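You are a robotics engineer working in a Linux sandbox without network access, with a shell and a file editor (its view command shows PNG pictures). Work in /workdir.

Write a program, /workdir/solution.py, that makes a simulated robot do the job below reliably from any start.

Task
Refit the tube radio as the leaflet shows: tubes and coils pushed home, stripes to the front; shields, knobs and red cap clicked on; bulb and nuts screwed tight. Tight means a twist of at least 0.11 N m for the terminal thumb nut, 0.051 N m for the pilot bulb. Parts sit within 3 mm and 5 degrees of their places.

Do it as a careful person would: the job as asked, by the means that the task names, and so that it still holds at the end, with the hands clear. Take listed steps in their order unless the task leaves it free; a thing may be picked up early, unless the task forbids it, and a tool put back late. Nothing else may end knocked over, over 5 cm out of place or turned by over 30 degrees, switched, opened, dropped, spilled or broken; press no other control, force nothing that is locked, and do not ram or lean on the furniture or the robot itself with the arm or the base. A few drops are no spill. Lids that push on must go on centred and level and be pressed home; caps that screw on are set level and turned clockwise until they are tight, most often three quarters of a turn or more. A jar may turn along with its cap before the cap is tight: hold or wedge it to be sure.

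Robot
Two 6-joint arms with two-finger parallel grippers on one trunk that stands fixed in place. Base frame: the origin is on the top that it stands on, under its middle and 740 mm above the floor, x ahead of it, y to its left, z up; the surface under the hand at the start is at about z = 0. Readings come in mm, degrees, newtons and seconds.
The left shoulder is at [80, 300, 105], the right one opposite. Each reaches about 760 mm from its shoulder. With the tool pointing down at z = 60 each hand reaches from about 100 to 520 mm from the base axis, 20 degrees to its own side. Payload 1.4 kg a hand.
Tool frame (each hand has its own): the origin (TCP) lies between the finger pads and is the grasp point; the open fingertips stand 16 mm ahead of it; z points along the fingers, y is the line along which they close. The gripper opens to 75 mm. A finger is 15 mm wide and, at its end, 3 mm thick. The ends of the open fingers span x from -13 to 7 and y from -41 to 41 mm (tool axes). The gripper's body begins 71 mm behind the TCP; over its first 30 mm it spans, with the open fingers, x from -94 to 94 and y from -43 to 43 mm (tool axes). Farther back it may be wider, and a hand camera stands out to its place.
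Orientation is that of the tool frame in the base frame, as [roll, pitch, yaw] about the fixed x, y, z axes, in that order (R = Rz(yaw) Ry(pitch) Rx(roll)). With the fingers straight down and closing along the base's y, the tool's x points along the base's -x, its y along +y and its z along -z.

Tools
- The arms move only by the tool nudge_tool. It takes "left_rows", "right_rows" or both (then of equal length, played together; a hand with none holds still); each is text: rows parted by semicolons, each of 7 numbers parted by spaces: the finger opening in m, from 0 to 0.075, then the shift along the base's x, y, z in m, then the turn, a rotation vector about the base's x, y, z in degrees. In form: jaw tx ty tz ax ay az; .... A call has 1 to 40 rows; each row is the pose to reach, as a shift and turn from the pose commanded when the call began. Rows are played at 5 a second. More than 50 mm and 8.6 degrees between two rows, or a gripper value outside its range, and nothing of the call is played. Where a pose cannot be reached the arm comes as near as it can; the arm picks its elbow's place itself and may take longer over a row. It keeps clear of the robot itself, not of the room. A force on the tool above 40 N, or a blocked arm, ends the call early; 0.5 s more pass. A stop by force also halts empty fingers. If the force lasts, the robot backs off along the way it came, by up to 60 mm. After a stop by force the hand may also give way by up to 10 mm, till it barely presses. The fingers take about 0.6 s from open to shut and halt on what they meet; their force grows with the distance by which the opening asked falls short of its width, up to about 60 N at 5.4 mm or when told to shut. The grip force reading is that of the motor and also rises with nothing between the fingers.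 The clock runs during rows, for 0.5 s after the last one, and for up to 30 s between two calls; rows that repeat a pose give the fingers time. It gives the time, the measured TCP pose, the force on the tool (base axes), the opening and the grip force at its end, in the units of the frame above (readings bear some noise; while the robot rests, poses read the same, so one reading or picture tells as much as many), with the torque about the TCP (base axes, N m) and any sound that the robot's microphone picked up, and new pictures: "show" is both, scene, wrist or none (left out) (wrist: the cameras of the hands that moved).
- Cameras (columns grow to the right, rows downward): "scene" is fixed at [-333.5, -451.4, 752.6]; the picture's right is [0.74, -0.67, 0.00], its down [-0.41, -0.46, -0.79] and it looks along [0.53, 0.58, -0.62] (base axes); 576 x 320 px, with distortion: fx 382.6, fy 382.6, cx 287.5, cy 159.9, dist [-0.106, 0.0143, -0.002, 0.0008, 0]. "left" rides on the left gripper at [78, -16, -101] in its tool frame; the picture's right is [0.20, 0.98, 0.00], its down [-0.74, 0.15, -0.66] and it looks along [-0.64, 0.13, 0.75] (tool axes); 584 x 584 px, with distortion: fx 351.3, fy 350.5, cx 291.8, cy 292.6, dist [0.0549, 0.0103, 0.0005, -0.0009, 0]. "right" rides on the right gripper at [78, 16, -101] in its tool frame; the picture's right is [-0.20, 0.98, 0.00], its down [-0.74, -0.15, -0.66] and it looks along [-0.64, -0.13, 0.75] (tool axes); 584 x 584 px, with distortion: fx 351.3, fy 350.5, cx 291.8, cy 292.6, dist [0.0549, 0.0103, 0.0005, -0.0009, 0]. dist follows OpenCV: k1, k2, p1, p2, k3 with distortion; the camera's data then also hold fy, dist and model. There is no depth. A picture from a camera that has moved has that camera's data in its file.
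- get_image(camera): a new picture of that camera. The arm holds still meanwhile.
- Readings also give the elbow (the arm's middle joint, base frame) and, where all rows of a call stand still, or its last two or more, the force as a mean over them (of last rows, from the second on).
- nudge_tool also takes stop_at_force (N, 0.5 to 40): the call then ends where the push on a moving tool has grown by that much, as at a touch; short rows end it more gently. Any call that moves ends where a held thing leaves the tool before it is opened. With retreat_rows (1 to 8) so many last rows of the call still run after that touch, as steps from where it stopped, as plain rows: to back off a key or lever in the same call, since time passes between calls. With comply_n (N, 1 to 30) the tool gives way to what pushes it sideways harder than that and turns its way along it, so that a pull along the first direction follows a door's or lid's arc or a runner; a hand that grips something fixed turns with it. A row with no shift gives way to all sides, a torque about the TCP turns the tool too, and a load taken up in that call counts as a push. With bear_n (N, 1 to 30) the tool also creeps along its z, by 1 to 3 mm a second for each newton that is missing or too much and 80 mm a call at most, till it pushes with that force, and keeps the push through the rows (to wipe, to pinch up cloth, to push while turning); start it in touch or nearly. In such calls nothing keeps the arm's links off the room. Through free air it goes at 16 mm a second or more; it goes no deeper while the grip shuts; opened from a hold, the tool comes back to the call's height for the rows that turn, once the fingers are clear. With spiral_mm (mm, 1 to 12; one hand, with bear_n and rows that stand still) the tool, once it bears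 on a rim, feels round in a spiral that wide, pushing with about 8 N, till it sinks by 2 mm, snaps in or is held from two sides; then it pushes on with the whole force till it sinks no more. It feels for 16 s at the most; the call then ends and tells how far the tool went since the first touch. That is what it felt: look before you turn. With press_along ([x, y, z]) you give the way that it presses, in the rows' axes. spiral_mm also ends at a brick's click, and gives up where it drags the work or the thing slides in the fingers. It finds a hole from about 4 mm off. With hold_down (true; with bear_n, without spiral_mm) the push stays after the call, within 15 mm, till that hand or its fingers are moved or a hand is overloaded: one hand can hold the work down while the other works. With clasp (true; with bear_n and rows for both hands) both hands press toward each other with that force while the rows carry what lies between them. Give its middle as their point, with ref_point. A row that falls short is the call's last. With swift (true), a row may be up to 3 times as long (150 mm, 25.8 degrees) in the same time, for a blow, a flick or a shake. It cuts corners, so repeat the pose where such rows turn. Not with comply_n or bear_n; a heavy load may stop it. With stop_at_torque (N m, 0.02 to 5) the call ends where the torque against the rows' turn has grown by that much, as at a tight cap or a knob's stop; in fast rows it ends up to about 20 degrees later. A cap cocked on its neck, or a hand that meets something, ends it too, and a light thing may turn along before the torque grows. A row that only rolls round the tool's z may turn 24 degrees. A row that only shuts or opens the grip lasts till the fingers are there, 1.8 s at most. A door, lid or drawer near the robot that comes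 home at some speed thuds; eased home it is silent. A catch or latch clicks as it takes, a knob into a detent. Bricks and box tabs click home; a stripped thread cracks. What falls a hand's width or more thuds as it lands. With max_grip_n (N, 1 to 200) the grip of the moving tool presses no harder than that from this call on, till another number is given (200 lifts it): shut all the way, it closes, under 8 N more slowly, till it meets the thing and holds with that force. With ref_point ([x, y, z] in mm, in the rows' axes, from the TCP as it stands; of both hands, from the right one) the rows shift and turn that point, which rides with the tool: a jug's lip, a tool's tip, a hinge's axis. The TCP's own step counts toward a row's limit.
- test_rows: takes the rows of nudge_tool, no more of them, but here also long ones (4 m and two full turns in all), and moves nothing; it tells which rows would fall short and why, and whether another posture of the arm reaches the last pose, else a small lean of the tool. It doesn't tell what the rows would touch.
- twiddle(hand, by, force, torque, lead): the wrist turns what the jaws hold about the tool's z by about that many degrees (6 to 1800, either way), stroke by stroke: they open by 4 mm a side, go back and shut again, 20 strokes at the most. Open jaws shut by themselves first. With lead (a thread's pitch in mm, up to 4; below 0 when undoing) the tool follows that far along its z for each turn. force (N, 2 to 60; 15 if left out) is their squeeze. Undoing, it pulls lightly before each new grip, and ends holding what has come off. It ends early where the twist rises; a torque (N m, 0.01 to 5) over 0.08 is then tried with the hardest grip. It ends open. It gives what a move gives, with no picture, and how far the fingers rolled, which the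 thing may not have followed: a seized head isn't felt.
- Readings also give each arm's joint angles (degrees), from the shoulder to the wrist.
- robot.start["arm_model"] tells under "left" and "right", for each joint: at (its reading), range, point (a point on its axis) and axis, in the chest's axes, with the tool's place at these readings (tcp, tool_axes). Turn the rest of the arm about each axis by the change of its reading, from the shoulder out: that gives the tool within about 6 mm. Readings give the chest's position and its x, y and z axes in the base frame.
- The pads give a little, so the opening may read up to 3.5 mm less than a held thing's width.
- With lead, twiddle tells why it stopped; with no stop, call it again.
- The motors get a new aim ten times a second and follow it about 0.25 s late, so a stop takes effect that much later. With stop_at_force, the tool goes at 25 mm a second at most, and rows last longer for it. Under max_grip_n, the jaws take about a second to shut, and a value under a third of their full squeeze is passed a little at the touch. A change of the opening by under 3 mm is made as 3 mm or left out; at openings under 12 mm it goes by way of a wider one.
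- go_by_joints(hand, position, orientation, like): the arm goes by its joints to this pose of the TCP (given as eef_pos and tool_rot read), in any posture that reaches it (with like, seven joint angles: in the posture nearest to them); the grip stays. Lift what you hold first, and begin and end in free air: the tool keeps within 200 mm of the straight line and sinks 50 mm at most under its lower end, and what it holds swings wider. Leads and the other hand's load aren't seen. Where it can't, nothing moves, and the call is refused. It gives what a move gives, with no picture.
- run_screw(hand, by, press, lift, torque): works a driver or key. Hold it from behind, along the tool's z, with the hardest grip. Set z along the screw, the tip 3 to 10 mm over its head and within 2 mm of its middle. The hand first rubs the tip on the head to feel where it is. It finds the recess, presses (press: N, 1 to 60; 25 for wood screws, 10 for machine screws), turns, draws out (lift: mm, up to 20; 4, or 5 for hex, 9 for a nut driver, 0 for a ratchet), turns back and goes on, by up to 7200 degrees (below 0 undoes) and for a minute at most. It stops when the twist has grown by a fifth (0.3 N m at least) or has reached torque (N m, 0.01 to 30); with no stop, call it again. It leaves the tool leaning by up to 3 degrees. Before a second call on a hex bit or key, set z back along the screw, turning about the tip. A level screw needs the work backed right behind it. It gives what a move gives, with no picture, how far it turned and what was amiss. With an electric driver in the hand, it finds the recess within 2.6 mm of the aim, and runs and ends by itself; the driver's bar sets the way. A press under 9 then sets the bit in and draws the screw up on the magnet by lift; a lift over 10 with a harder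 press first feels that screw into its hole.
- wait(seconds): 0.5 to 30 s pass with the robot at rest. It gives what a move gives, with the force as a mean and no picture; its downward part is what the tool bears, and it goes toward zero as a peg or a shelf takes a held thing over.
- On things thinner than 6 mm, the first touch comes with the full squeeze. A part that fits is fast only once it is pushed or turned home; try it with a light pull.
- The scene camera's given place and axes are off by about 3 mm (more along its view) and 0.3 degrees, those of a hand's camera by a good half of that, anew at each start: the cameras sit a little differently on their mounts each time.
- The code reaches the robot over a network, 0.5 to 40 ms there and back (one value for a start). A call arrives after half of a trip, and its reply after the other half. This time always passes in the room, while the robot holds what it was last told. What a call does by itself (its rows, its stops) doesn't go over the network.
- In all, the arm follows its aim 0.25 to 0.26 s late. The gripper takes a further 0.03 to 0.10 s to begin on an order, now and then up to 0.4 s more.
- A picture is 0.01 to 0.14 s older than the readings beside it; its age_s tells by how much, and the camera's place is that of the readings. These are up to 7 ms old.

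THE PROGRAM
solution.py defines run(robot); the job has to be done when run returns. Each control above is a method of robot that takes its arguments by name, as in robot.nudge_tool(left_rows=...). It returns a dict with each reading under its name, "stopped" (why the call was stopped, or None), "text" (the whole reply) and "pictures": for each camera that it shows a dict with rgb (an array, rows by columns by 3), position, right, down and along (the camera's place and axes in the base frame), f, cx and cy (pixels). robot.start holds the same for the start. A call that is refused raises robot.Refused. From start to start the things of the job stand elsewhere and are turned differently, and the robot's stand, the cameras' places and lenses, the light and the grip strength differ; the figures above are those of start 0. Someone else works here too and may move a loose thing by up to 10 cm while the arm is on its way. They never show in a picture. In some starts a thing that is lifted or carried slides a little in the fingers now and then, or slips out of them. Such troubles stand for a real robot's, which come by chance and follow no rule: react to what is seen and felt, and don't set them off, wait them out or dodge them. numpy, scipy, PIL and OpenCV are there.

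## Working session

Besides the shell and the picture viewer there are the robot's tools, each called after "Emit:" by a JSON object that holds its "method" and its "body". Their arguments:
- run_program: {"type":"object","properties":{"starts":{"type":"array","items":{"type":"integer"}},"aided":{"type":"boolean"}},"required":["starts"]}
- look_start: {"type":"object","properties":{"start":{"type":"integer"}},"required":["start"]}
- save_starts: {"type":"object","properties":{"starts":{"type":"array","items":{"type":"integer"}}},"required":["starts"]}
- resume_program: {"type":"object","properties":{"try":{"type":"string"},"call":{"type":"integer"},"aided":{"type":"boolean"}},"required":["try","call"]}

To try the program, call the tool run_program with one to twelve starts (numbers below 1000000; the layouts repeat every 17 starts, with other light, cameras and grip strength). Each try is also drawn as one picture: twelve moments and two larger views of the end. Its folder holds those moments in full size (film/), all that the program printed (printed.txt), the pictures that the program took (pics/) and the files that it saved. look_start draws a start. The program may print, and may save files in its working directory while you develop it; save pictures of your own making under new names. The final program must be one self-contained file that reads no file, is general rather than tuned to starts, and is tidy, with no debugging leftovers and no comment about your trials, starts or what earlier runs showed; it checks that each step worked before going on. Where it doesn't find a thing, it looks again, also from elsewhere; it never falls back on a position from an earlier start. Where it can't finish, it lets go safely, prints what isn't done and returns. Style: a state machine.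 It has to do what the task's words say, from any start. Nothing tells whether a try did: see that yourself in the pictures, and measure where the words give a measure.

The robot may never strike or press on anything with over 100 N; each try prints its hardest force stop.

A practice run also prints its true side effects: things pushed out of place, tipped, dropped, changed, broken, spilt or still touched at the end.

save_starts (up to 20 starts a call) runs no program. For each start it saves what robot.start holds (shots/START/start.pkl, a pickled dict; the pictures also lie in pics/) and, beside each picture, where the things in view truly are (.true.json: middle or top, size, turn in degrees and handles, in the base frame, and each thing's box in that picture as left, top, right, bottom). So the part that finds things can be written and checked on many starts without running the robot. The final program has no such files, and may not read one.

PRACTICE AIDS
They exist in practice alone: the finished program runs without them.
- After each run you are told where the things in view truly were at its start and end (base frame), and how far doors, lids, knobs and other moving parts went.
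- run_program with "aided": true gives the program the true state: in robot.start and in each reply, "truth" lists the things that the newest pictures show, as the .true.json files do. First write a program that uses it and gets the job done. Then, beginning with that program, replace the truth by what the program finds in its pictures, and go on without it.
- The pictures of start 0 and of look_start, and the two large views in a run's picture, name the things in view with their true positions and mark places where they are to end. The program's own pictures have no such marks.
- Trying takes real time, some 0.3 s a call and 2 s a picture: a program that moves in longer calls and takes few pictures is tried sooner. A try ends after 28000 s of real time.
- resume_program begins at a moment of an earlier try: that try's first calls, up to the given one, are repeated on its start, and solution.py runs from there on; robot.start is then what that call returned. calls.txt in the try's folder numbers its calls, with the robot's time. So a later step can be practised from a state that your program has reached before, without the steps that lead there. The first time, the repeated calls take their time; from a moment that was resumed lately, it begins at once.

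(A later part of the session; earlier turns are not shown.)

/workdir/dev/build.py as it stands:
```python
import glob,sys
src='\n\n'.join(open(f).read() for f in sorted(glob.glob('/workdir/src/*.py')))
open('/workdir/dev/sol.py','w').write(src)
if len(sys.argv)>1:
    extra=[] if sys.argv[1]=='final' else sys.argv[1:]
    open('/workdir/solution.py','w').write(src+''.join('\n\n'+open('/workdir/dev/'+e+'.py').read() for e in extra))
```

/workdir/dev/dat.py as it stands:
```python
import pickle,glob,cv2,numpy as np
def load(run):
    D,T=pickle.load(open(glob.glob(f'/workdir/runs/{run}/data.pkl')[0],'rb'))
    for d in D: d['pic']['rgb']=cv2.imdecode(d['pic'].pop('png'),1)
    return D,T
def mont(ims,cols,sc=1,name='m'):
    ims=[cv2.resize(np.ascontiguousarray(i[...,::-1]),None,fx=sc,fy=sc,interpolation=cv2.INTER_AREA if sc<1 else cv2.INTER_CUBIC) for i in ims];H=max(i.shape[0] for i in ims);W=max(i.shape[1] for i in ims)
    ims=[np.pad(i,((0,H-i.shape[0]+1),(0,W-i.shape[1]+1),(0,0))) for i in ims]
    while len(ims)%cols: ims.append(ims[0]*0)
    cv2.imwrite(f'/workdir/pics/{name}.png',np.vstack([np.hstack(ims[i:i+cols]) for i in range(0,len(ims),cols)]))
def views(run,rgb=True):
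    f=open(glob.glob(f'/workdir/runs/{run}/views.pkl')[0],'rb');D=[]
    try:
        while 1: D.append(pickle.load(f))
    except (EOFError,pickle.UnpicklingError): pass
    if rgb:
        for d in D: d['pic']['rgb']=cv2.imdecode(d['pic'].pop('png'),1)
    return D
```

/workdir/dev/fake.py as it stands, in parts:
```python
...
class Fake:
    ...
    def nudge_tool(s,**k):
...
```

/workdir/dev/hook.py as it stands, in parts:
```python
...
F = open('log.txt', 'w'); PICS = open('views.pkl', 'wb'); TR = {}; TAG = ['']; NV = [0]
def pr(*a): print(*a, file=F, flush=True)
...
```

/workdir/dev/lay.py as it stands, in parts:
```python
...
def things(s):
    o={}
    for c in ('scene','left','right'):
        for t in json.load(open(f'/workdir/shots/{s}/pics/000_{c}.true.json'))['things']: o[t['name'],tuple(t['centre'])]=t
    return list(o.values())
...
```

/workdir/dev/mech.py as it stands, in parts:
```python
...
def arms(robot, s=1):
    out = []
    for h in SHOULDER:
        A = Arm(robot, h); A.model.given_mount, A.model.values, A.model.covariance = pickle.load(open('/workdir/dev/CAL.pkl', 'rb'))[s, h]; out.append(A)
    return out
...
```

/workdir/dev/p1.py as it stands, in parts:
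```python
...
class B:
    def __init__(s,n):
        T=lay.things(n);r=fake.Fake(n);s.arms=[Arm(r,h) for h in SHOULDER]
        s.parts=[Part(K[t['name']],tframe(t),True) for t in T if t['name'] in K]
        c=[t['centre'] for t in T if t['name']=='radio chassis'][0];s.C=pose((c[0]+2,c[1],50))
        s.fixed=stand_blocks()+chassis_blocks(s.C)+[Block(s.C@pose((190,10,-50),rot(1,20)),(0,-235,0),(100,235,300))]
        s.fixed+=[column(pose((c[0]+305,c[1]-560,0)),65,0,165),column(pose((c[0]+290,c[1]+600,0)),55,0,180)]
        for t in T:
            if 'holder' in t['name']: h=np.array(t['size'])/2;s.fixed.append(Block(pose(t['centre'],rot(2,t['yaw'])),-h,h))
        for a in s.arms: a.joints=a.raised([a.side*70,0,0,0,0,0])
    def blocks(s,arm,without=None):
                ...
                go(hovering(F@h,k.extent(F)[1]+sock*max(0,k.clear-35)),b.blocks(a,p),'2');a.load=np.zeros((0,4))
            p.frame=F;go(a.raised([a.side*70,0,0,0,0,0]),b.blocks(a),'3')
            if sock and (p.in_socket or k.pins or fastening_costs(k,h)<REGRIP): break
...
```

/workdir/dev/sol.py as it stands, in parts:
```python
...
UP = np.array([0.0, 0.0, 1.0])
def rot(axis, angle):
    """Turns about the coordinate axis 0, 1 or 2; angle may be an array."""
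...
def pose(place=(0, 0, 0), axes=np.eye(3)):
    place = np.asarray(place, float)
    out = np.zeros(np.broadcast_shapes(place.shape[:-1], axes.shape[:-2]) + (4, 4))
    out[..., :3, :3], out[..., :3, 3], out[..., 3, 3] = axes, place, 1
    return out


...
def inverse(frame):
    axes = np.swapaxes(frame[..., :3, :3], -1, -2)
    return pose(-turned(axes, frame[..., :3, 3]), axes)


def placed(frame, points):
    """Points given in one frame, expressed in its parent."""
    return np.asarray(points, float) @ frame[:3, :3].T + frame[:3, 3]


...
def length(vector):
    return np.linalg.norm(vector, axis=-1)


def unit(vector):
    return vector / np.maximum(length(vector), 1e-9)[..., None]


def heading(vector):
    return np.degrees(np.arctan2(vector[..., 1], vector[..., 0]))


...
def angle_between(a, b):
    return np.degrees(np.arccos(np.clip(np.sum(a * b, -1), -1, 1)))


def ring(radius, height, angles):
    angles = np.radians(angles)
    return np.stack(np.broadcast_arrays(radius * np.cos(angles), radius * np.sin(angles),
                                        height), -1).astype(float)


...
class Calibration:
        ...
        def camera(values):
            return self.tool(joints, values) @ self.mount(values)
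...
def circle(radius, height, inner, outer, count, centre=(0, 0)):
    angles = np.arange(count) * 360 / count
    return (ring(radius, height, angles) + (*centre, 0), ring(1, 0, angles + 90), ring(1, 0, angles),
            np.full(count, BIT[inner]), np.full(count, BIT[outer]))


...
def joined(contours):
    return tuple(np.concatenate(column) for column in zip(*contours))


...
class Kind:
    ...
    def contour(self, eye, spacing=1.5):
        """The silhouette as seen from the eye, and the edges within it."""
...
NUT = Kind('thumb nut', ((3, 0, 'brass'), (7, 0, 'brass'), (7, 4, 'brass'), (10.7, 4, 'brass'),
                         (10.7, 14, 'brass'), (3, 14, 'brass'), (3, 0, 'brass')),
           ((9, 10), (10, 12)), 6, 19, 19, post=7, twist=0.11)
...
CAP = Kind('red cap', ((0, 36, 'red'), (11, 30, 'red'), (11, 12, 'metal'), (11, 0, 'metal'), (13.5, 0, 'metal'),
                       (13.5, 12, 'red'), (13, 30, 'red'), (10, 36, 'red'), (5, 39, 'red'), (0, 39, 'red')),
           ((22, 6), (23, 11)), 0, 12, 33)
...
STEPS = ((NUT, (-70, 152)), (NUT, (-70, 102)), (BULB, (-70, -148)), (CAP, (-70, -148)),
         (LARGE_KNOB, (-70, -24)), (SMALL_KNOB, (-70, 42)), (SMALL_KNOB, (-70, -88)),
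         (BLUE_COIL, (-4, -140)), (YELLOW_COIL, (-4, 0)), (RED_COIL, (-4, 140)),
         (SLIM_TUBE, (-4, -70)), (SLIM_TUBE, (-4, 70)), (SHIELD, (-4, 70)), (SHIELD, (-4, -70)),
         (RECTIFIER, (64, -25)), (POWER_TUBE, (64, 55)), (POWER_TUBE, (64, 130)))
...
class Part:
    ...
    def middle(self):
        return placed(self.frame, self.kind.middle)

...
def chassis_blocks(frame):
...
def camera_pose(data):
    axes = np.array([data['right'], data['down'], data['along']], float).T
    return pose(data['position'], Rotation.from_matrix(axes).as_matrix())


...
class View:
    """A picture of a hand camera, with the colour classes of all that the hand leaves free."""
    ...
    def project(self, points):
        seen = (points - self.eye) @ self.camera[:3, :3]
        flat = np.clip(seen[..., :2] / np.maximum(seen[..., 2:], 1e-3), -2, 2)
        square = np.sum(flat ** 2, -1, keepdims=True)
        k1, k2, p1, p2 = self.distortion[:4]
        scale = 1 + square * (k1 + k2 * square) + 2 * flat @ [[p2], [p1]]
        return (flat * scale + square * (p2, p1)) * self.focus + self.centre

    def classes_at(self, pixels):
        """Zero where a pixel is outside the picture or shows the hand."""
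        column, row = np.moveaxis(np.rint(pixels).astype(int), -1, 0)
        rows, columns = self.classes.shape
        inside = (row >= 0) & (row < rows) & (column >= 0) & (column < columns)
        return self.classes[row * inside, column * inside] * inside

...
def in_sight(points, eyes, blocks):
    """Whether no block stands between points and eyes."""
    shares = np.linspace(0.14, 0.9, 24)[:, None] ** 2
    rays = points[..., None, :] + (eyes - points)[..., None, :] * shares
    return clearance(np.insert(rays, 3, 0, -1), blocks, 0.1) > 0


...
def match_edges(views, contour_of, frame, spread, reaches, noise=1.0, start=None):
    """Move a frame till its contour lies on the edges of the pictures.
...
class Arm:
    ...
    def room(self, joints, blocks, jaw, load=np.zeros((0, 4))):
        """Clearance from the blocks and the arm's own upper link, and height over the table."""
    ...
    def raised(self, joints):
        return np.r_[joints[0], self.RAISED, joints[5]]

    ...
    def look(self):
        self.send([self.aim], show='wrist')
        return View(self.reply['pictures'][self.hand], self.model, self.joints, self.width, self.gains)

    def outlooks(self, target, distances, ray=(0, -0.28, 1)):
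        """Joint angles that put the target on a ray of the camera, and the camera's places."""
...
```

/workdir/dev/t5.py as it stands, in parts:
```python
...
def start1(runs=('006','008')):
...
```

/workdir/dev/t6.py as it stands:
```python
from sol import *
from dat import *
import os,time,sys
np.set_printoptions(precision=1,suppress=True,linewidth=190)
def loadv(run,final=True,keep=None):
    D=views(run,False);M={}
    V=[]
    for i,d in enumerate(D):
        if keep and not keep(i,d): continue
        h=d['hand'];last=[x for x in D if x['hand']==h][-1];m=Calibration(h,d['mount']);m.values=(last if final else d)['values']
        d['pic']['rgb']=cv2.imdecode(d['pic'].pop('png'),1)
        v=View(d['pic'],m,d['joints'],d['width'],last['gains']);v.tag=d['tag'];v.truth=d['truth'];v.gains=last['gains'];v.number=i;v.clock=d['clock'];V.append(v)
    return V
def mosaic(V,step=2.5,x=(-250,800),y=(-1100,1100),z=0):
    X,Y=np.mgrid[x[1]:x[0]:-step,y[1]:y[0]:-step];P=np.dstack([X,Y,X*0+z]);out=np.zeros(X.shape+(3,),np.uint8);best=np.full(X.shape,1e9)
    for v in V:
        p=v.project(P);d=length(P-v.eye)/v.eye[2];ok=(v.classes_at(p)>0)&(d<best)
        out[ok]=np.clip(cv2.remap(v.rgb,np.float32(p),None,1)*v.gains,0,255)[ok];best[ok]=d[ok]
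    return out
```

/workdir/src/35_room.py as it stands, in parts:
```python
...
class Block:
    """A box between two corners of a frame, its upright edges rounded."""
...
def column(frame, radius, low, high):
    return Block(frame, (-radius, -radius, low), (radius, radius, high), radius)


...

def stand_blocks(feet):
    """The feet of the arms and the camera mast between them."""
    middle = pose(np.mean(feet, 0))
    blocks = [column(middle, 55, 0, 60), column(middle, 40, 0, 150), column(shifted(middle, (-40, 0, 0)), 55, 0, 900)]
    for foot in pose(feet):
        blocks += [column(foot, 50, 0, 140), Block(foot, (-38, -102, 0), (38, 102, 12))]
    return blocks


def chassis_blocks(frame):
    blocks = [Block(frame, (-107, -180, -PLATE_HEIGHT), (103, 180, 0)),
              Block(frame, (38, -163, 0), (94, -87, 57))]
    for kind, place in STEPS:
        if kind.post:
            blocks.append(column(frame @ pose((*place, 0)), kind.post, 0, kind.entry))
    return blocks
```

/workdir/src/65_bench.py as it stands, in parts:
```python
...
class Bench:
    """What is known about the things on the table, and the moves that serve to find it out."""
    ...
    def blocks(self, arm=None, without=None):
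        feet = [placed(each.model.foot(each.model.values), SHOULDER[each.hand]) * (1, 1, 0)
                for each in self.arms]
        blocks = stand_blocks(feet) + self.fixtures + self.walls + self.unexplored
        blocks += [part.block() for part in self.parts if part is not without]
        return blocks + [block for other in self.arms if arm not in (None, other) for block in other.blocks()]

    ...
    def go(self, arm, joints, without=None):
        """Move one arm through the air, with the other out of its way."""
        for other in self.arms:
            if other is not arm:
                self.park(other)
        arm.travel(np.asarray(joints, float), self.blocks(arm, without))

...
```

```bash
cd /workdir; rm -rf runs/015_*/pics; cd dev; python3 - <<'E'
import lay,pickle,glob,re,numpy as np
from dat import *
L={s:lay.things(s) for s in range(17)}
def add(s,T):
    for t in T:
        if not any(t['name']==u['name'] and np.linalg.norm(np.subtract(t['centre'],u['centre']))<8 for u in L[s%17]): L[s%17].append(t)
for f in glob.glob('../runs/01[45]_*/views.pkl'):
    r=f.split('/')[2]
    for d in views(r,False): add(int(r.split('start')[1]),d['truth'])
for f in glob.glob('../runs/013_*/data.pkl'): add(int(f.split('start')[1].split('/')[0]),pickle.load(open(f,'rb'))[1])
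C={1:(275,110),2:(325,160),3:(325,-40),4:(325,-40),6:(325,-240),7:(325,-40),8:(325,160),11:(325,-240),13:(325,-40),14:(275,110),15:(325,210),16:(325,260)}
for s,T in L.items():
    n={t['name']:t for t in T}
    if 'radio chassis' not in n:
        c=np.array(n['speaker']['centre'])-(305,-560,27) if 'speaker' in n else [*C[s],53]
        T.append(dict(name='radio chassis',centre=list(c)))
    c=[t for t in T if t['name']=='radio chassis'][0]['centre']
    print(s,len(T),c[:2],[(k[:4],np.subtract(n[k]['centre'],c)[:2].tolist(),n[k]['yaw']) for k in ('leaflet','coil holder','tube holder') if k in n])
pickle.dump(L,open('LAY.pkl','wb'));print({t['name']:t.get('size') for T in L.values() for t in T if t.get('size')})
E
sed -i "s/T=lay.things(n)/T=pickle.load(open('LAY.pkl','rb'))[n]/; s/stand_blocks()/stand_blocks([(60,300,0),(60,-300,0)])/; s/for a in s.arms: a.joints=a.raised(\[a.side\*70,0,0,0,0,0\])/s.fixed+=[Block(pose(),(120,c[1]+715,-500),(2000,2000,1500)),Block(pose(),(120,-2000,-500),(2000,c[1]-715,1500))]\n        for a in s.arms: a.joints=a.parked=a.raised([a.side*(60 if a.side*c[1]>-200 else 20),0,0,0,0,0])/; s/go(a.raised(\[a.side\*70,0,0,0,0,0\])/go(a.parked/" p1.py; python3 build.py;  export OMP_NUM_THREADS=1 OPENBLAS_NUM_THREADS=1; (python3 p1.py 0 1 2 3 4 5 6 7 8 > /tmp/a &  python3 p1.py 9 10 11 12 13 14 15 16 > /tmp/b; wait); cat /tmp/a /tmp/b | sed 's/-0/0/g'
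```

```text
0 23 [325.0, 260.0] [('leaf', [294.0, 30.0], -88.0), ('coil', [30.0, -331.0], -102.0), ('tube', [49.0, 378.0], -65.0)]
1 23 [275.0, 110.0] [('leaf', [289.0, -1.0], -90.0), ('coil', [84.0, -312.0], -91.0), ('tube', [34.0, 325.0], -97.0)]
2 24 [325.0, 160.0] [('leaf', [294.0, 20.0], -90.0), ('coil', [90.0, -335.0], -90.0), ('tube', [-56.0, 330.0], -79.0)]
3 20 [325, -40] [('coil', [53.0, -312.0], -93.0), ('tube', [102.0, 313.0], -88.0)]
4 18 [325.0, -40.0] []
5 24 [325.0, 260.0] [('leaf', [294.0, 20.0], -90.0), ('coil', [117.0, -324.0], -75.0), ('tube', [23.0, 329.0], -58.0)]
6 20 [325.0, -240.0] [('tube', [53.0, 339.0], -84.0)]
7 18 [325, -40] []
8 18 [325, 160] []
9 18 [325.0, 260.0] []
10 23 [325.0, 110.0] [('leaf', [296.0, 18.0], -90.0), ('coil', [82.0, -322.0], -89.0), ('tube', [-1.0, 375.0], -56.0)]
11 19 [325.0, -240.0] []
12 25 [325.0, 210.0] [('leaf', [294.0, 20.0], -90.0), ('coil', [86.0, -367.0], -88.0), ('tube', [-89.0, 364.0], -61.0)]
13 23 [325.0, -40.0] [('leaf', [286.0, -7.0], -90.0), ('coil', [90.0, -335.0], -90.0), ('tube', [-55.0, 305.0], -94.0)]
14 26 [275.0, 110.0] [('leaf', [277.0, -106.0], -84.0), ('coil', [90.0, -335.0], -90.0), ('tube', [24.0, 316.0], -81.0)]
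15 21 [325.0, 210.0] [('coil', [90.0, -335.0], -90.0), ('tube', [91.0, 324.0], -87.0)]
16 23 [325.0, 260.0] [('leaf', [294.0, 20.0], -90.0), ('coil', [59.0, -346.0], -82.0), ('tube', [-4.0, 349.0], -83.0)]
{'terminal thumb nut': [22.0, 22.0, 14.0], 'pilot bulb': [15.0, 15.0, 30.0], 'red bulb cap': [27.0, 27.0, 39.0], 'small knob': [25.0, 25.0, 20.0], 'large knob': [37.0, 37.0, 20.0], 'red coil': [36.0, 36.0, 70.0], 'yellow coil': [36.0, 36.0, 70.0], 'blue coil': [36.0, 36.0, 70.0], 'slim tube': [28.0, 28.0, 88.0], 'tube shield': [40.0, 40.0, 82.0], 'power tube': [41.0, 40.0, 111.0], 'radio chassis': [360.0, 210.0, 106.0], 'rectifier tube': [47.0, 46.0, 114.0], 'coil holder': [230.0, 64.0, 20.0], 'tube holder': [210.0, 130.0, 20.0], 'leaflet': [420.0, 193.0, 265.0], 'speaker': [88.0, 95.0, 160.0], 'fuse bin': [150.0, 235.0, 125.0], 'pencil': [172.0, 8.0, 8.0], 'pen': [142.0, 12.0, 10.0], 'block battery': [26.0, 18.0, 48.0]}
0 [327. 260.] 6s nut:L0 nut:L0 bulb:R75[10]>L0 cap:R110[15]_R75>L12 knob:L36[3] knob:L12 knob:L-12[3] coil:L12 coil:L18 coil:L18 tube:L18 tube:L18 shie:R-42[7]^L18 shie:L-60[7]^L18 tube:L24 tube:L24 tube:L30
1 [277. 110.] 5s nut:L0 nut:L36[8]^L0 bulb:R-48[9]>R0 cap:R-42[8]>R12 knob:R24[4] knob:R18 knob:R6 coil:R12 coil:R-60[14]^R18 coil:L36 tube:L18 tube:L12 shie:L-42[7]>L12 shie:FAIL[ 99. -10.  20.] tube:L18 tube:L18 tube:L18
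2 [327. 160.] 7s nut:L0 nut:L0 bulb:R-48[9]>L0 cap:R75[7]>R12 knob:L6[3] knob:L24 knob:R12 coil:R18 coil:R-60[10] NOROUTE2^L12 coil:L36 tube:L18 tube:L12 shie:R75[9]>L12 shie:R60[7]>L12 tube:L18 tube:L18 tube:L18
3 [327. -40.] 4s nut:L0 nut:L0 bulb:R-60[12]>R0 cap:FAIL[125. -34.  13.] knob:R12 knob:R12 knob:R12 coil:R12 coil:R12 coil:R24 tube:L24 tube:L18 shie:R-48[7]>L18 shie:R75[12]>R12 tube:L30 tube:L24 tube:L18
4 [327. -40.] 6s nut:L0 nut:L0 bulb:R75[10]>R0 cap:R-42[8]>R12 knob:R12 knob:R12 knob:R12 coil:R12 coil:R12 coil:R24 tube:L24 tube:L18 shie:R75[8]>L18 shie:R-60[7]^R18 tube:L30 tube:L24 tube:L18
5 [327. 260.] 5s nut:L0 nut:L12[8]^L0 bulb:R60[9]>L0 cap:R-110[15]_R75>L12 knob:L0 knob:L30 knob:R24 coil:L18 coil:L30[3] coil:L24 tube:L12 tube:L18 shie:L-60[11]^L18 shie:R54[6] tube:L18 tube:L18 tube:L18
6 [ 327. -240.] 5s nut:R0 nut:L-36[14]^R0 bulb:R-42[9]>R0 cap:R75[10]>R12 knob:R12 knob:R12 knob:R36[3] coil:R12 coil:R18 coil:R12 tube:R18 tube:R24 shie:R75[12]>R12 shie:R130[15]_R54 tube:R36[4] tube:R24 tube:L36
7 [327. -40.] 4s nut:L0 nut:L0 bulb:R-42[9]>R0 cap:FAIL[ 475. -138.   13.] knob:R12 knob:R12 knob:R12 coil:R12 coil:R12 coil:R24 tube:L24 tube:L12 shie:R-90[13]_R54 shie:R75[8]>R12 tube:L30 tube:L24 tube:L18
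8 [327. 160.] 5s nut:L0 nut:L-30[8]^L0 bulb:R75[10]>L0 cap:L-42[8]^L12 knob:R18 knob:R30 knob:R12 coil:R18 coil:R30 coil:L30 tube:L18 tube:L18 shie:R54[6] shie:R-42[7]^L18 tube:L18 tube:L18 tube:L18
9 [327. 260.] 6s nut:L0 nut:L0 bulb:L-42[9]>L0 cap:R75[9]>L12 knob:L12 knob:L12 knob:L18 coil:L18 coil:L30 coil:L18 tube:L12 tube:L18 shie:L-90[16]_L54 shie:R-60[7]^L18 tube:L18 tube:L18 tube:L18
10 [327. 110.] 5s nut:L0 nut:L0 bulb:R-54[9]>R0 cap:R90[14]_L75>L12 knob:R0 knob:R18 knob:R12 coil:R12 coil:R24 coil:L42[4] tube:L18 tube:L12 shie:R90[20]_R54 shie:R-42[8]>L18 tube:L24 tube:L18 tube:L18
11 [ 327. -240.] 5s nut:L0 nut:R0 bulb:R-75[17]_R60>R0 cap:R-54[9]>R12 knob:R36[3] knob:R12 knob:R12 coil:R12 coil:R12 coil:R12 tube:R24 tube:L36 shie:R-60[8]^R18 shie:R54[8] tube:R30 tube:R24 tube:L36
12 [327. 210.] 6s nut:L0 nut:L-36[10]^L0 bulb:R-42[9]>L0 cap:L75[8]>L12 knob:L12 knob:FAIL[127.  12.  10.] knob:R18 coil:R18 coil:R42[4] coil:L30 tube:L18 tube:L12 shie:R-75[21]_R60>L12 shie:R-60[7]^L18 tube:L18 tube:L18 tube:L18
13 [327. -40.] 6s nut:L0 nut:L0 bulb:R90[17]_R60>R0 cap:R-54[11]>R12 knob:R12 knob:R12 knob:R12 coil:R12 coil:R12 coil:R24 tube:L24 tube:L18 shie:R-42[8]>L18 shie:R-60[7]^R18 tube:L30 tube:L24 tube:L18
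14 [277. 110.] 6s nut:L0 nut:L0 bulb:R75[14]>R0 cap:R-54[8]>R12 knob:R12 knob:L12 knob:R12 coil:FAIL[358. -88.  17.] coil:R18 coil:L36[4] tube:L18 tube:L12 shie:R90[13]_R54 shie:R-60[8]^R24 tube:L18 tube:L18 tube:L12
15 [327. 210.] 5s nut:L0 nut:L42[8]^L0 bulb:L-90[19]_L60>L0 cap:R-42[8]>L12 knob:L12 knob:L48[6] knob:L12 coil:R18 coil:R-42[8]^L12 coil:L30 tube:L18 tube:L18 shie:R60[7]>L12 shie:R54[6] tube:L24 tube:L18 tube:L24
16 [327. 260.] 5s nut:L0 nut:L0[6] bulb:R-75[17]_R60>L0 cap:FAIL[481. 213.  13.] knob:L24 knob:L12 knob:FAIL[562.  31.  10.] coil:L12 coil:L30 coil:L18 tube:L18 tube:L18 shie:L75[8]>L12 shie:R-54[7]^L18 tube:L18 tube:L18 tube:L24
```

```bash
cd /workdir/dev; cat >> t6.py <<'E'
LAY=pickle.load(open('/workdir/dev/LAY.pkl','rb'))
def world(run):
    C=pickle.load(open(f'/workdir/runs/{run}/cal.pkl','rb'))[0];T=LAY[int(run.split('start')[1])%17];c=[t['centre'] for t in T if t['name']=='radio chassis'][0]
    return C,T,C@inverse(pose((c[0]+2,c[1],50)))
def poly(im,v,P,col=(0,255,255),closed=True): cv2.polylines(im,[np.int32(v.project(P)*16)],closed,col,1,cv2.LINE_AA,4)
E
python3 - <<'E'
from t6 import *
import json
ims=[]
def mast(im,v,W):
    for r,z,x in ((50,0,0),(50,50,0),(35,80,0)): poly(im,v,placed(W,ring(r,z,np.arange(0,360,15))+(x,0,0)))
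    for z in range(0,700,100): poly(im,v,placed(W,[(0,0,z),(-100,0,z),(-200,0,z)]),(255,255,0),False)
    for x in (0,-100,-200): poly(im,v,placed(W,[(x,0,z) for z in range(0,601,50)]),(255,255,0),False)
    for y in (300,-300):
        poly(im,v,placed(W,[(22,y-102,12),(98,y-102,12),(98,y+102,12),(22,y+102,12)]));poly(im,v,placed(W,ring(50,60,np.arange(0,360,15))+(60,y,0)))
for s in (0,3,5):
    p=pickle.load(open(f'../shots/{s}/start.pkl','rb'))['pictures']['scene'];v=View.__new__(View);v.camera=camera_pose(p);v.eye=v.camera[:3,3];v.focus=np.array([p['f'],p['fy']])*1.5;v.centre=np.array([p['cx'],p['cy']])*1.5+.25;v.distortion=p['dist'];im=cv2.resize(p['rgb'],None,fx=1.5,fy=1.5);mast(im,v,pose());c=int(np.clip(v.project(np.zeros(3))[0],220,im.shape[1]-220));ims.append(im[:440,c-220:c+220]);print(v.eye)
for run in ('015_start46','015_start40','014_start18'):
    C,T,W=world(run);V=loadv(run);P=placed(W,np.r_[ring(50,0,np.arange(0,360,30)),ring(40,90,np.arange(0,360,30))])
    v=max(V,key=lambda v:(v.classes_at(v.project(P))>0).sum());im=(255*(v.rgb/255)**.6).astype(np.uint8);mast(im,v,W);ims.append(cv2.resize(im,(440,440),interpolation=cv2.INTER_AREA))
    print(W[:3,3],[x[0][:3] for x in pickle.load(open(f'/workdir/runs/{run}/cal.pkl','rb'))[1].values()])
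mont(ims,3)
E
```

```text
[-333.5 -451.4  752.6]
[-170.1  578.   946.8]
[-231.2  938.1  697.7]
[ 9. 10.  0.] [array([21. , 10.2, -3.9]), array([-2.1,  8.5,  0.8])]
[ 9. 28.  0.] [array([15.4, 27.8, -5.6]), array([26.3, 28.6, -4.9])]
[ 11. -10.   0.] [array([ 27.2, -11. ,  -5.2]), array([22.2, -8.8, -4.3])]
```

View /workdir/pics/m.png

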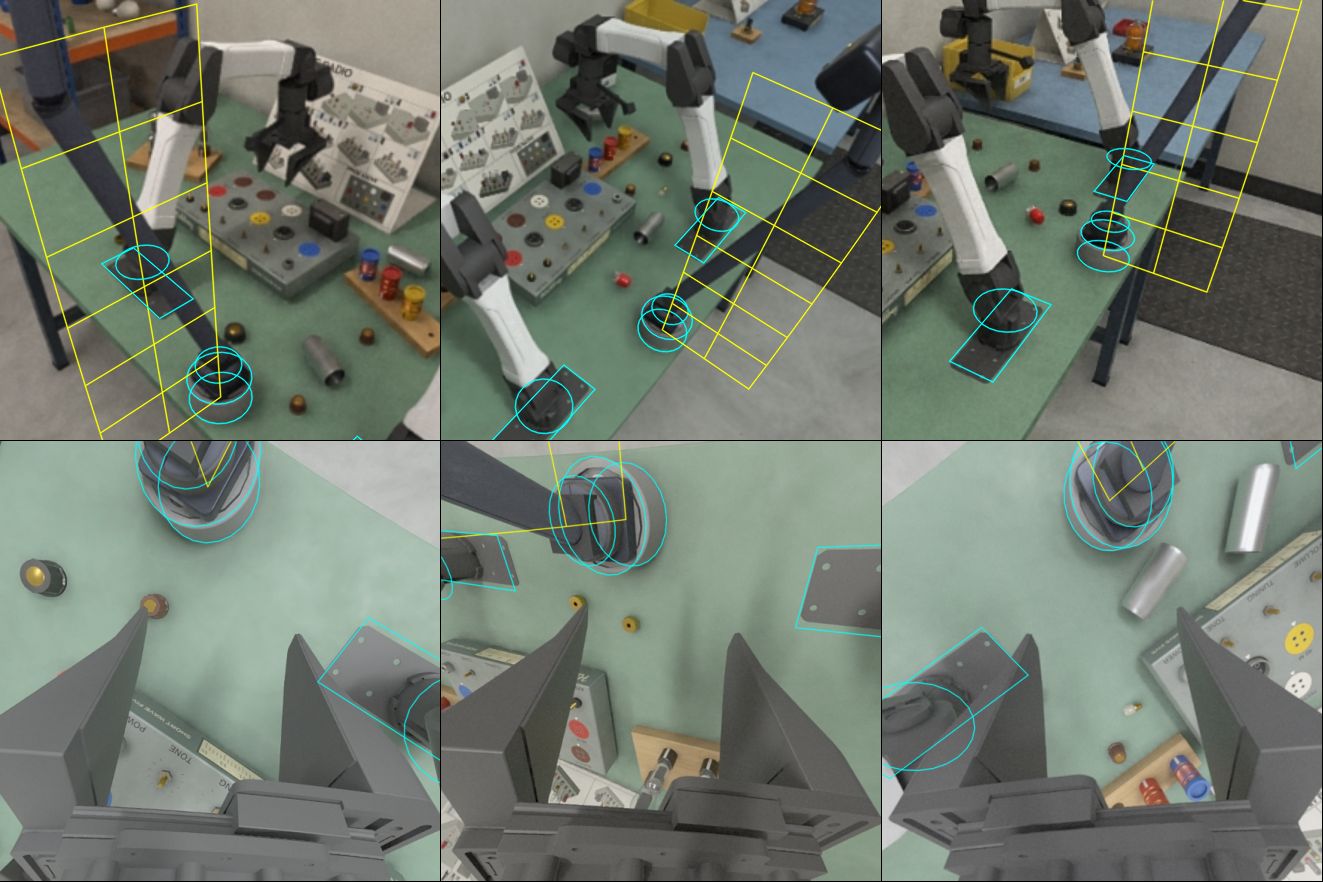

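```bash
cd /workdir/dev; cat >> t6.py <<'E'
K={k.name:k for k,_ in STEPS};K['terminal thumb nut']=NUT;K['red bulb cap']=CAP
RUNS=['014_start18','014_start19','014_start22','014_start25','015_start40','015_start44','015_start46','015_start47','015_start48','015_start49','015_start50']
def tframes(t,W):
    k=K[t['name']];c=np.array(t['centre'])
    if t['tilt']<45: return [W@pose((c[0],c[1],t['foot_top_z'][0]+k.pins),rot(2,t['yaw']+90))]
    return [W@pose((c[0],c[1],0),rot(2,t['yaw']+a))@k.rests[1] for a in ((90,270) if k.pins else (180,))]
def eye(F,v): return placed(inverse(F),v.eye)
def cont(k): return lambda F,v:joined(k.contour(eye(F,v)))
def seeing(V,k,F,far=420,blocks=()):
    P=placed(F,np.concatenate([ring(k.radius,z,np.arange(0,360,60)) for z in (2,k.height)]))
    return sorted([v for v in V if (v.classes_at(v.project(P))>0).all() and length(v.eye-F[:3,3])<far and in_sight(P,v.eye,blocks).all()],key=lambda v:length(v.eye-F[:3,3]))
def crop(v,k,F,size=220,draw=True,c=None,zoom=1.25):
    m=placed(F,k.middle);p=v.project(m);s=size/(np.hypot(k.radius*2,k.height)*zoom*351/((m-v.eye)@v.camera[:3,2]))
    A=np.array([[-s,0,size/2+s*p[0]],[0,-s,size/2+s*p[1]]]);im=cv2.warpAffine((255*(v.rgb*v.gains/255).clip(0,1)**.8).astype(np.uint8),A,(size,size),flags=cv2.INTER_CUBIC)
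    if draw:
        for q in v.project(placed(F,(c or cont(k))(F,v)[0]))@A[:,:2].T+A[:,2]: cv2.circle(im,tuple(np.int32(q*16).tolist()),10,(0,255,255),-1,cv2.LINE_AA,4)
    return im
E
python3 - <<'E'
from t6 import *
rows={k:[] for k in K.values()};rng=np.random.default_rng(1)
for run in RUNS:
    C,T,W=world(run);V=loadv(run);seen=set()
    for t in T:
        if t['name'] in K and K[t['name']] not in seen:
            k=K[t['name']];F=tframes(t,W)[0];vs=seeing(V,k,F,430,chassis_blocks(C));seen.add(k)
            rows[k].append(crop(vs[rng.integers(len(vs))],k,F,110,False) if vs else np.zeros((110,110,3),np.uint8));print(len(vs),end=' ')
    print()
mont(sum(rows.values(),[]),11)
E
```

```text
1 5 2 3 4 3 2 4 2 1 1 5 
8 6 3 5 0 3 4 2 3 2 1 0 
2 3 3 2 3 0 3 0 1 1 3 6 
8 2 3 3 4 3 2 4 2 1 2 1 
4 2 4 2 1 1 3 3 1 1 1 2 
4 3 2 2 6 2 1 4 1 2 1 1 
12 4 2 3 3 2 1 2 1 1 5 2 
2 4 2 1 2 3 4 2 3 2 2 2 
5 3 5 4 3 2 3 4 2 1 0 2 
1 5 1 7 6 5 4 7 1 3 1 1 
4 2 2 4 1 4 4 2 1 1 0 1 
```

View /workdir/pics/m.png

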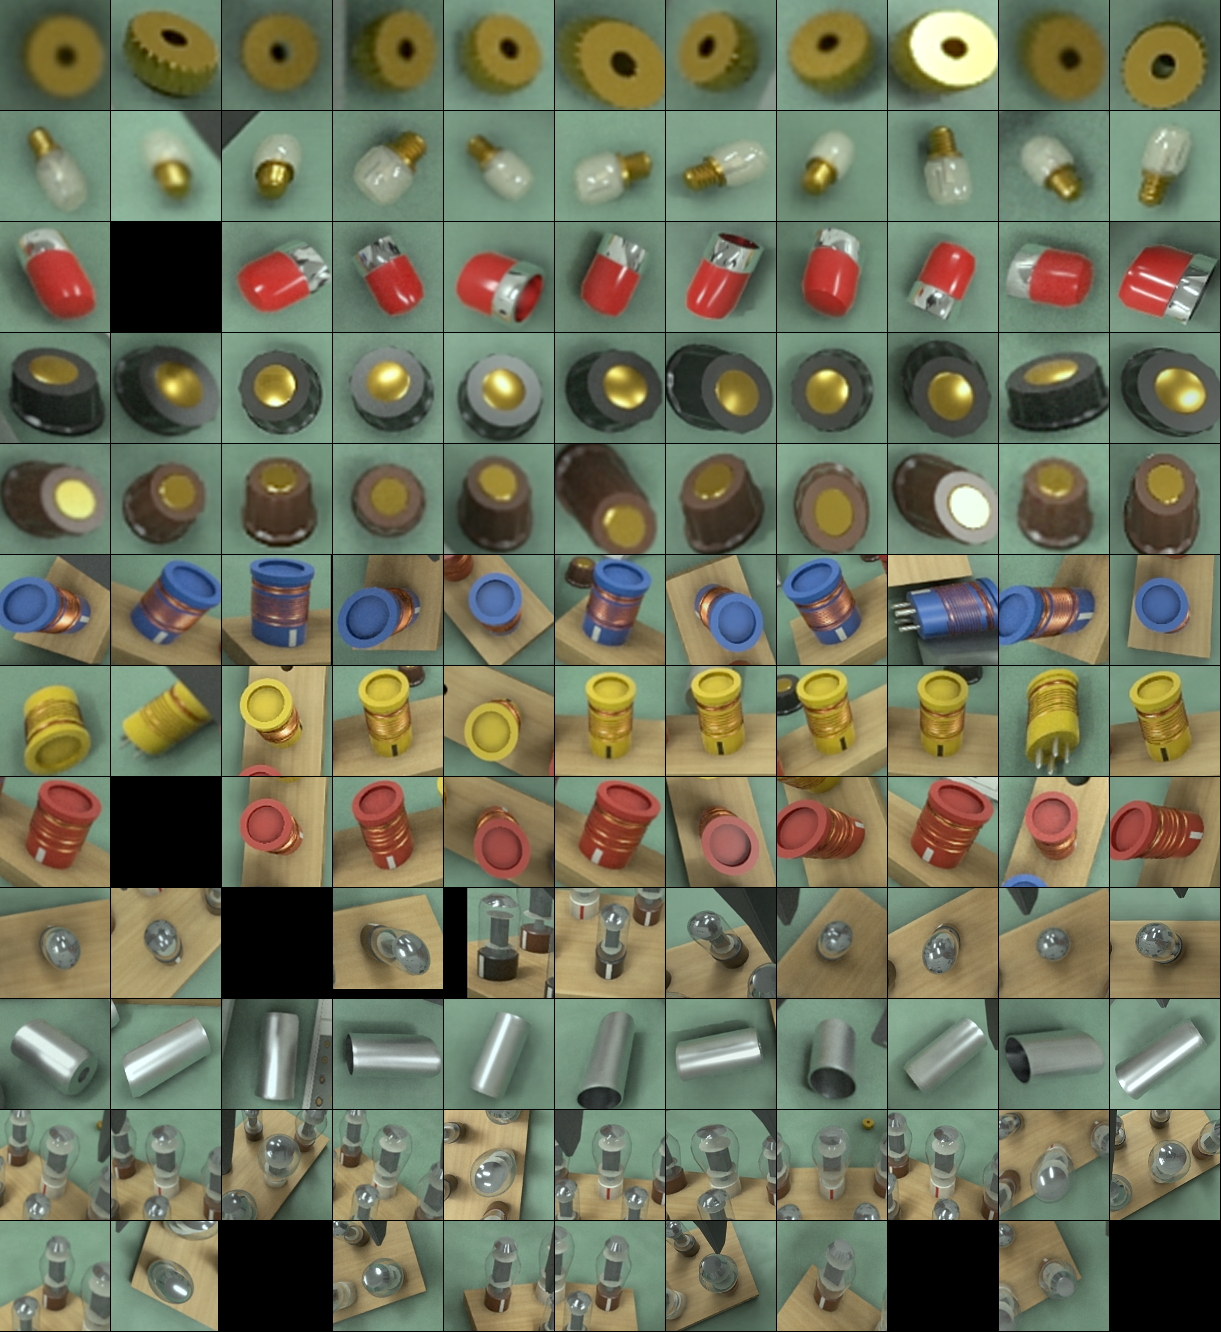

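```bash
cd /workdir; python3 - <<'E'
s=open('src/35_room.py').read()
a=s.index('def stand_blocks'); b=s.index('def chassis_blocks')
s=s[:a]+'''def foot_blocks(frame):
    return [column(frame, 48, 0, 140), Block(frame, (-38, -102, 0), (38, 102, 12))]


def mast_blocks(frame):
    return [column(frame, 51, 0, 52), Block(frame, (-36, -36, 0), (36, 36, 80)),
            column(frame, 28, 0, 115), column(frame @ pose((0, 0, 90), rot(1, -21)), 26, 0, 600)]


'''+s[b:]
open('src/35_room.py','w').write(s)
s=open('src/65_bench.py').read()
s=s.replace("blocks = stand_blocks(feet) +","blocks = foot_blocks(pose(feet[0])) + foot_blocks(pose(feet[1])) + mast_blocks(pose(np.mean(feet, 0))) +")
open('src/65_bench.py','w').write(s)
E
cat > dev/aid.py <<'E'
K = {k.name: k for k, _ in STEPS}; K['terminal thumb nut'] = NUT; K['red bulb cap'] = CAP
def tframe(t, W):
    k = K[t['name']]; c = np.array(t['centre'])
    if t['tilt'] < 45: return W@pose((c[0], c[1], t['foot_top_z'][0]+k.pins), rot(2, t['yaw']+90))
    return W@pose((c[0], c[1], 0), rot(2, t['yaw']+(90 if k.pins else 180)))@k.rests[1]
def true_bench(robot, run):
    b = Bench(robot); C, M, _ = pickle.load(open(f'/workdir/runs/{run}/cal.pkl', 'rb')); T = pickle.load(open('/workdir/dev/LAY.pkl', 'rb'))[int(run.split('start')[1]) % 17]
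    c = [t['centre'] for t in T if t['name'] == 'radio chassis'][0]; W = C@inverse(pose((c[0]+2, c[1], 50))); b.chassis = C
    for a in b.arms: a.model.values, a.model.covariance = M[a.hand]; a.parked = a.raised([a.side*60, 0, 0, 0, 0, 0])
    b.fixtures = chassis_blocks(C)+[Block(C@pose((185, 10, -50), rot(1, 20)), (0, -235, 0), (100, 235, 300)), column(C@pose((305, -560, -50)), 70, 0, 170), column(C@pose((290, 600, -50)), 70, 0, 190)]
    b.walls = [Block(C, (-200, 700, -500), (2000, 2000, 1500))]
    for t in T:
        if 'holder' in t['name']: h = np.array(t['size'])/2; b.fixtures.append(Block(W@pose(t['centre'], rot(2, t['yaw'])), -h, h))
    b.parts = [Part(K[t['name']], tframe(t, W)) for t in T if t['name'] in K]
    return b
E
cat > dev/ex12.py <<'E'
def run(robot):
    robot.start = robot.nudge_tool(left_rows='0.075 0 0 0 0 0 0', right_rows='0.075 0 0 0 0 0 0', show='both')
    b = true_bench(robot, '014_start18'); seen = set()
    for p in sorted(b.parts, key=lambda p: -p.middle[1]):
        if p.kind in seen and p.kind.name not in ('power tube', 'tube shield'): continue
        seen.add(p.kind); a = b.arms[int(p.middle[1] < 0)]; TAG[0] = p.kind.name
        J, E = a.outlooks(p.middle, (135, 155, 180, 220), (0, -.15, 1)); r, h = a.room(J, b.blocks(a), 75); ok = (r > 14) & (h > 14)
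        J, E = J[ok], E[ok]; ok = in_sight(placed(p.frame, (0, 0, 8)), E, b.blocks(None, p)) & (E[:, 2] > p.middle[2]+15); J, E = J[ok], E[ok]
        D = unit(E-p.middle); cost = length(E-p.middle)/3+abs(angle_between(D, p.frame[:3, 2])-80)
        for i in range(4):
            k = np.argmin(cost+abs(J-a.joints).max(1)/10); cost += np.maximum(0, 50-angle_between(D, D[k]))*2
            try: b.go(a, J[k]); a.look(); pr(p.kind.name, NV, length(E[k]-p.middle), angle_between(D[k], p.frame[:3, 2]))
            except Trouble as e: pr(e)
E
python3 dev/build.py hook aid ex12; tail -1 runs/014_start18/calls.txt
```

```text
107 174.2 s nudge_tool
```

Emit:
{"method": "resume_program", "body": {"try": "014_start18", "call": 107, "aided": true}}

```text
start 18: the program crashed; ended at 311 s after 53 calls; force stops 0; side effects: none; picture: runs/016_start18/film.png
truly, at the start (base frame, mm): terminal thumb nut middle [542.0, 453.0, 7.0], turned 67.0 degrees; terminal thumb nut middle [83.0, 487.0, 7.0], turned -76.0 degrees; pilot bulb middle [235.0, -122.0, 8.0], turned 73.0 degrees; red bulb cap middle [344.0, -388.0, 14.0], turned 7.0 degrees; small knob middle [131.0, -220.0, 10.0], turned 20.0 degrees; large knob middle [422.0, 15.0, 10.0], turned -144.0 degrees; small knob middle [282.0, -182.0, 10.0], turned 164.0 degrees; red coil middle [359.0, -177.0, 41.0], turned -91.0 degrees; yellow coil middle [480.0, -286.0, 17.0], turned -89.0 degrees; blue coil middle [360.0, -117.0, 41.0], turned -91.0 degrees; slim tube middle [279.0, 474.0, 50.0], turned -97.0 degrees; slim tube middle [270.0, 405.0, 50.0], turned -97.0 degrees; tube shield middle [99.0, -10.0, 20.0], turned 110.0 degrees; tube shield middle [104.0, 129.0, 20.0], turned -37.0 degrees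; power tube middle [352.0, 501.0, 62.0], turned -97.0 degrees; power tube middle [336.0, 362.0, 62.0], turned -97.0 degrees
truly, at the end (base frame, mm): terminal thumb nut middle [542.0, 453.0, 7.0], turned 67.0 degrees; terminal thumb nut middle [83.0, 487.0, 7.0], turned -76.0 degrees; pilot bulb middle [235.0, -122.0, 8.0], turned 73.0 degrees; red bulb cap middle [344.0, -388.0, 14.0], turned 7.0 degrees; small knob middle [131.0, -220.0, 10.0], turned 20.0 degrees; large knob middle [422.0, 15.0, 10.0], turned -144.0 degrees; small knob middle [282.0, -182.0, 10.0], turned 164.0 degrees; red coil middle [359.0, -177.0, 41.0], turned -91.0 degrees; yellow coil middle [480.0, -286.0, 17.0], turned -89.0 degrees; blue coil middle [360.0, -117.0, 41.0], turned -91.0 degrees; slim tube middle [279.0, 474.0, 50.0], turned -97.0 degrees; tube shield middle [99.0, -10.0, 20.0], turned 110.0 degrees; tube shield middle [104.0, 129.0, 20.0], turned -37.0 degrees; power tube middle [352.0, 501.0, 62.0], turned -97.0 degrees; rectifier tube middle [344.0, 431.0, 63.0], turned -97.0 degrees; radio chassis middle [275.0, 110.0, 53.0], turned -90.0 degrees
Traceback (most recent call last):
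  File "solution.py", line 1217, in run
    k = np.argmin(cost+abs(J-a.joints).max(1)/10); cost += np.maximum(0, 50-angle_between(D, D[k]))*2
ValueError: attempt to get argmin of an empty sequence
```

```bash
cd /workdir/dev; cat ../runs/016_start18/log.txt | awk '{printf "%s %s %s %.0f %.0f; ",$1,$2,$3,$4,$5}'; cat >> t6.py <<'E'
def profile(v,k,F,size=430,draw=True):
    e=eye(F,v);a=heading(e)+90;H=max(k.height+k.pins,2*k.radius)+8;s=size/H
    Z,R=np.mgrid[0:size,0:int((2*k.radius+10)*s)];z=k.height+4-Z/s;r=R/s-k.radius-5
    im=cv2.remap((255*(v.rgb/255)**.7).astype(np.uint8),np.float32(v.project(placed(F,ring(r,z,a)))),None,cv2.INTER_CUBIC)
    for q in range(-10,int(k.height)+4,10 if H>45 else 5): y=int((k.height+4-q)*s);im[y:y+1,::8]=(255,255,0);cv2.putText(im,str(q),(0,y-1),0,.35,(255,255,0))
    for q in range(-20,21,10 if H>45 else 5):
        x=int((q+k.radius+5)*s)
        if x>=0: im[::8,x:x+1]=(255,255,0)
    if draw:
        P=cont(k)(F,v)[0];n=ring(1,0,a-90);P=e+(P-e)*(-(e@n)/((P-e)@n))[:,None]
        for p in P: cv2.circle(im,(int((p@ring(1,0,a)+k.radius+5)*s*16),int((k.height+4-p[2])*s*16)),12,(0,255,255),-1,cv2.LINE_AA,4)
    return im
E
python3 - <<'E'
from t6 import *
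C,T,W=world('014_start18');V=loadv('016_start18');ims=[]
for n in ('slim tube','power tube','rectifier tube'):
    k=K[n];c=[]
    for v in V:
        if v.tag==n:
            F=min((tframes(t,W)[0] for t in T if t['name']==n),key=lambda F:length(v.project(placed(F,k.middle))-(292,240)));c.append((length(v.eye-F[:3,3])/3+abs(angle_between(unit(v.eye-placed(F,k.middle)),UP)-90),v,F))
    for _,v,F in sorted(c,key=lambda x:x[0])[:2]: ims.append(profile(v,k,F,520))
mont(ims,6)
E
```

```text
power tube [1] 155 68; power tube [2] 220 68; power tube [3] 135 45; power tube [4] 135 16; thumb nut [5] 180 72; thumb nut [6] 155 56; thumb nut [7] 180 64; thumb nut [8] 155 56; slim tube [9] 135 83; slim tube [10] 180 79; slim tube [11] 135 44; slim tube [12] 155 24; rectifier tube [13] 220 76; rectifier tube [14] 220 48; rectifier tube [15] 220 33; rectifier tube [16] 220 33; there is no 0 0; there is no 0 0; power tube [17] 135 68; power tube [18] 220 63; tube shield [19] 180 82; tube shield [20] 180 83; tube shield [21] 135 33; tube shield [22] 180 77; large knob [23] 220 56; large knob [24] 220 33; large knob [25] 220 21; large knob [26] 220 56; 
```

View /workdir/pics/m.png

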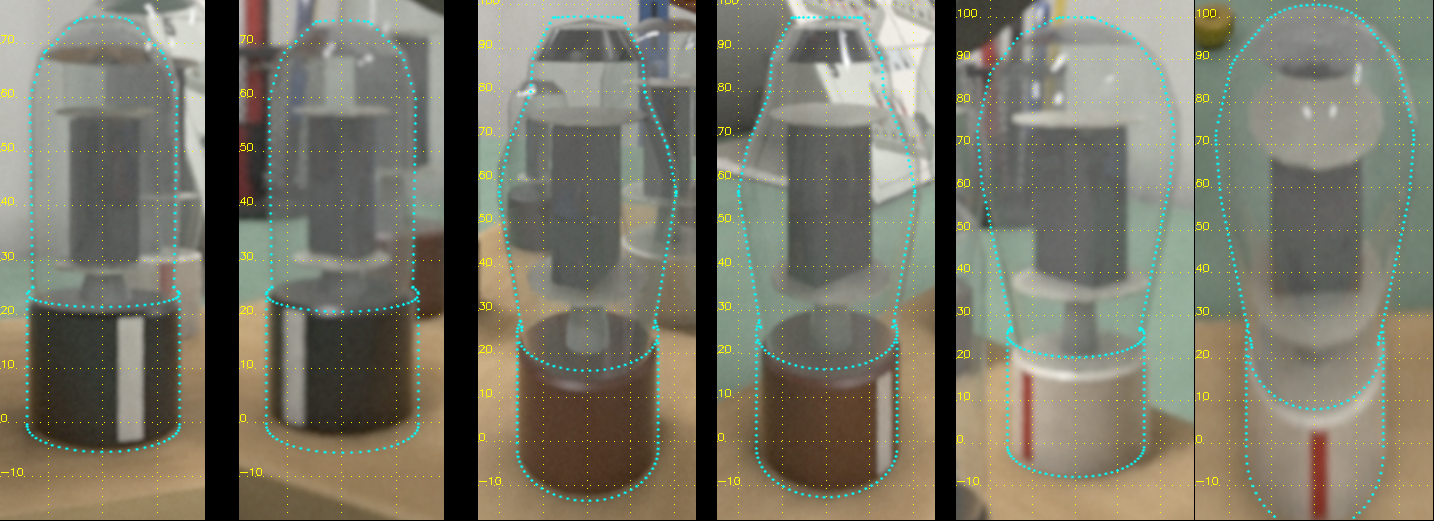

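```bash
cd /workdir/dev; python3 - <<'E'
from t6 import *
import t5
C,T,W=world('014_start18');V=loadv('016_start18');V1,T1=t5.start1(('006',));ims=[]
for n in ('terminal thumb nut','pilot bulb','red bulb cap','large knob','small knob','blue coil','yellow coil','tube shield'):
    k=K[n];c=[]
    for VV,WW in ((V,W),(V1,pose())):
      for t in T:
        if t['name']==n:
          for F in tframes(t,WW):
            for v in seeing(VV,k,F,260):
                m=match_edges([v],cont(k),F,np.diag([1.5,1.5,1,.5,.5,2]),(6,4,2,2))
                if m.share>.5: c.append((length(v.eye-F[:3,3])/3+abs(angle_between(unit(v.eye-placed(F,k.middle)),F[:3,2])-90)-30*m.share,v,m.frame))
    for _,v,F in sorted(c,key=lambda x:x[0])[:1]: ims.append(profile(v,k,F,370));print(n,length(v.eye-F[:3,3]),angle_between(unit(v.eye-placed(F,k.middle)),F[:3,2]),np.degrees(np.arccos(F[2,2])))
mont(ims,4)
E
```

```text
terminal thumb nut 177.5868992990008 71.20689738389544 0.23658208081702187
pilot bulb 172.04600502808572 83.28796829855249 90.10240580899554
large knob 223.8090923524317 55.3735639745951 0.4822737881517396
small knob 164.45775844834876 47.204864068962365 0.08363491823283088
blue coil 200.07401872184278 43.849718716978245 0.1394628835313616
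yellow coil 187.37433795214918 79.59840615638136 87.77323637885954
tube shield 190.7055864991689 83.44528944562471 90.40113401828177
```

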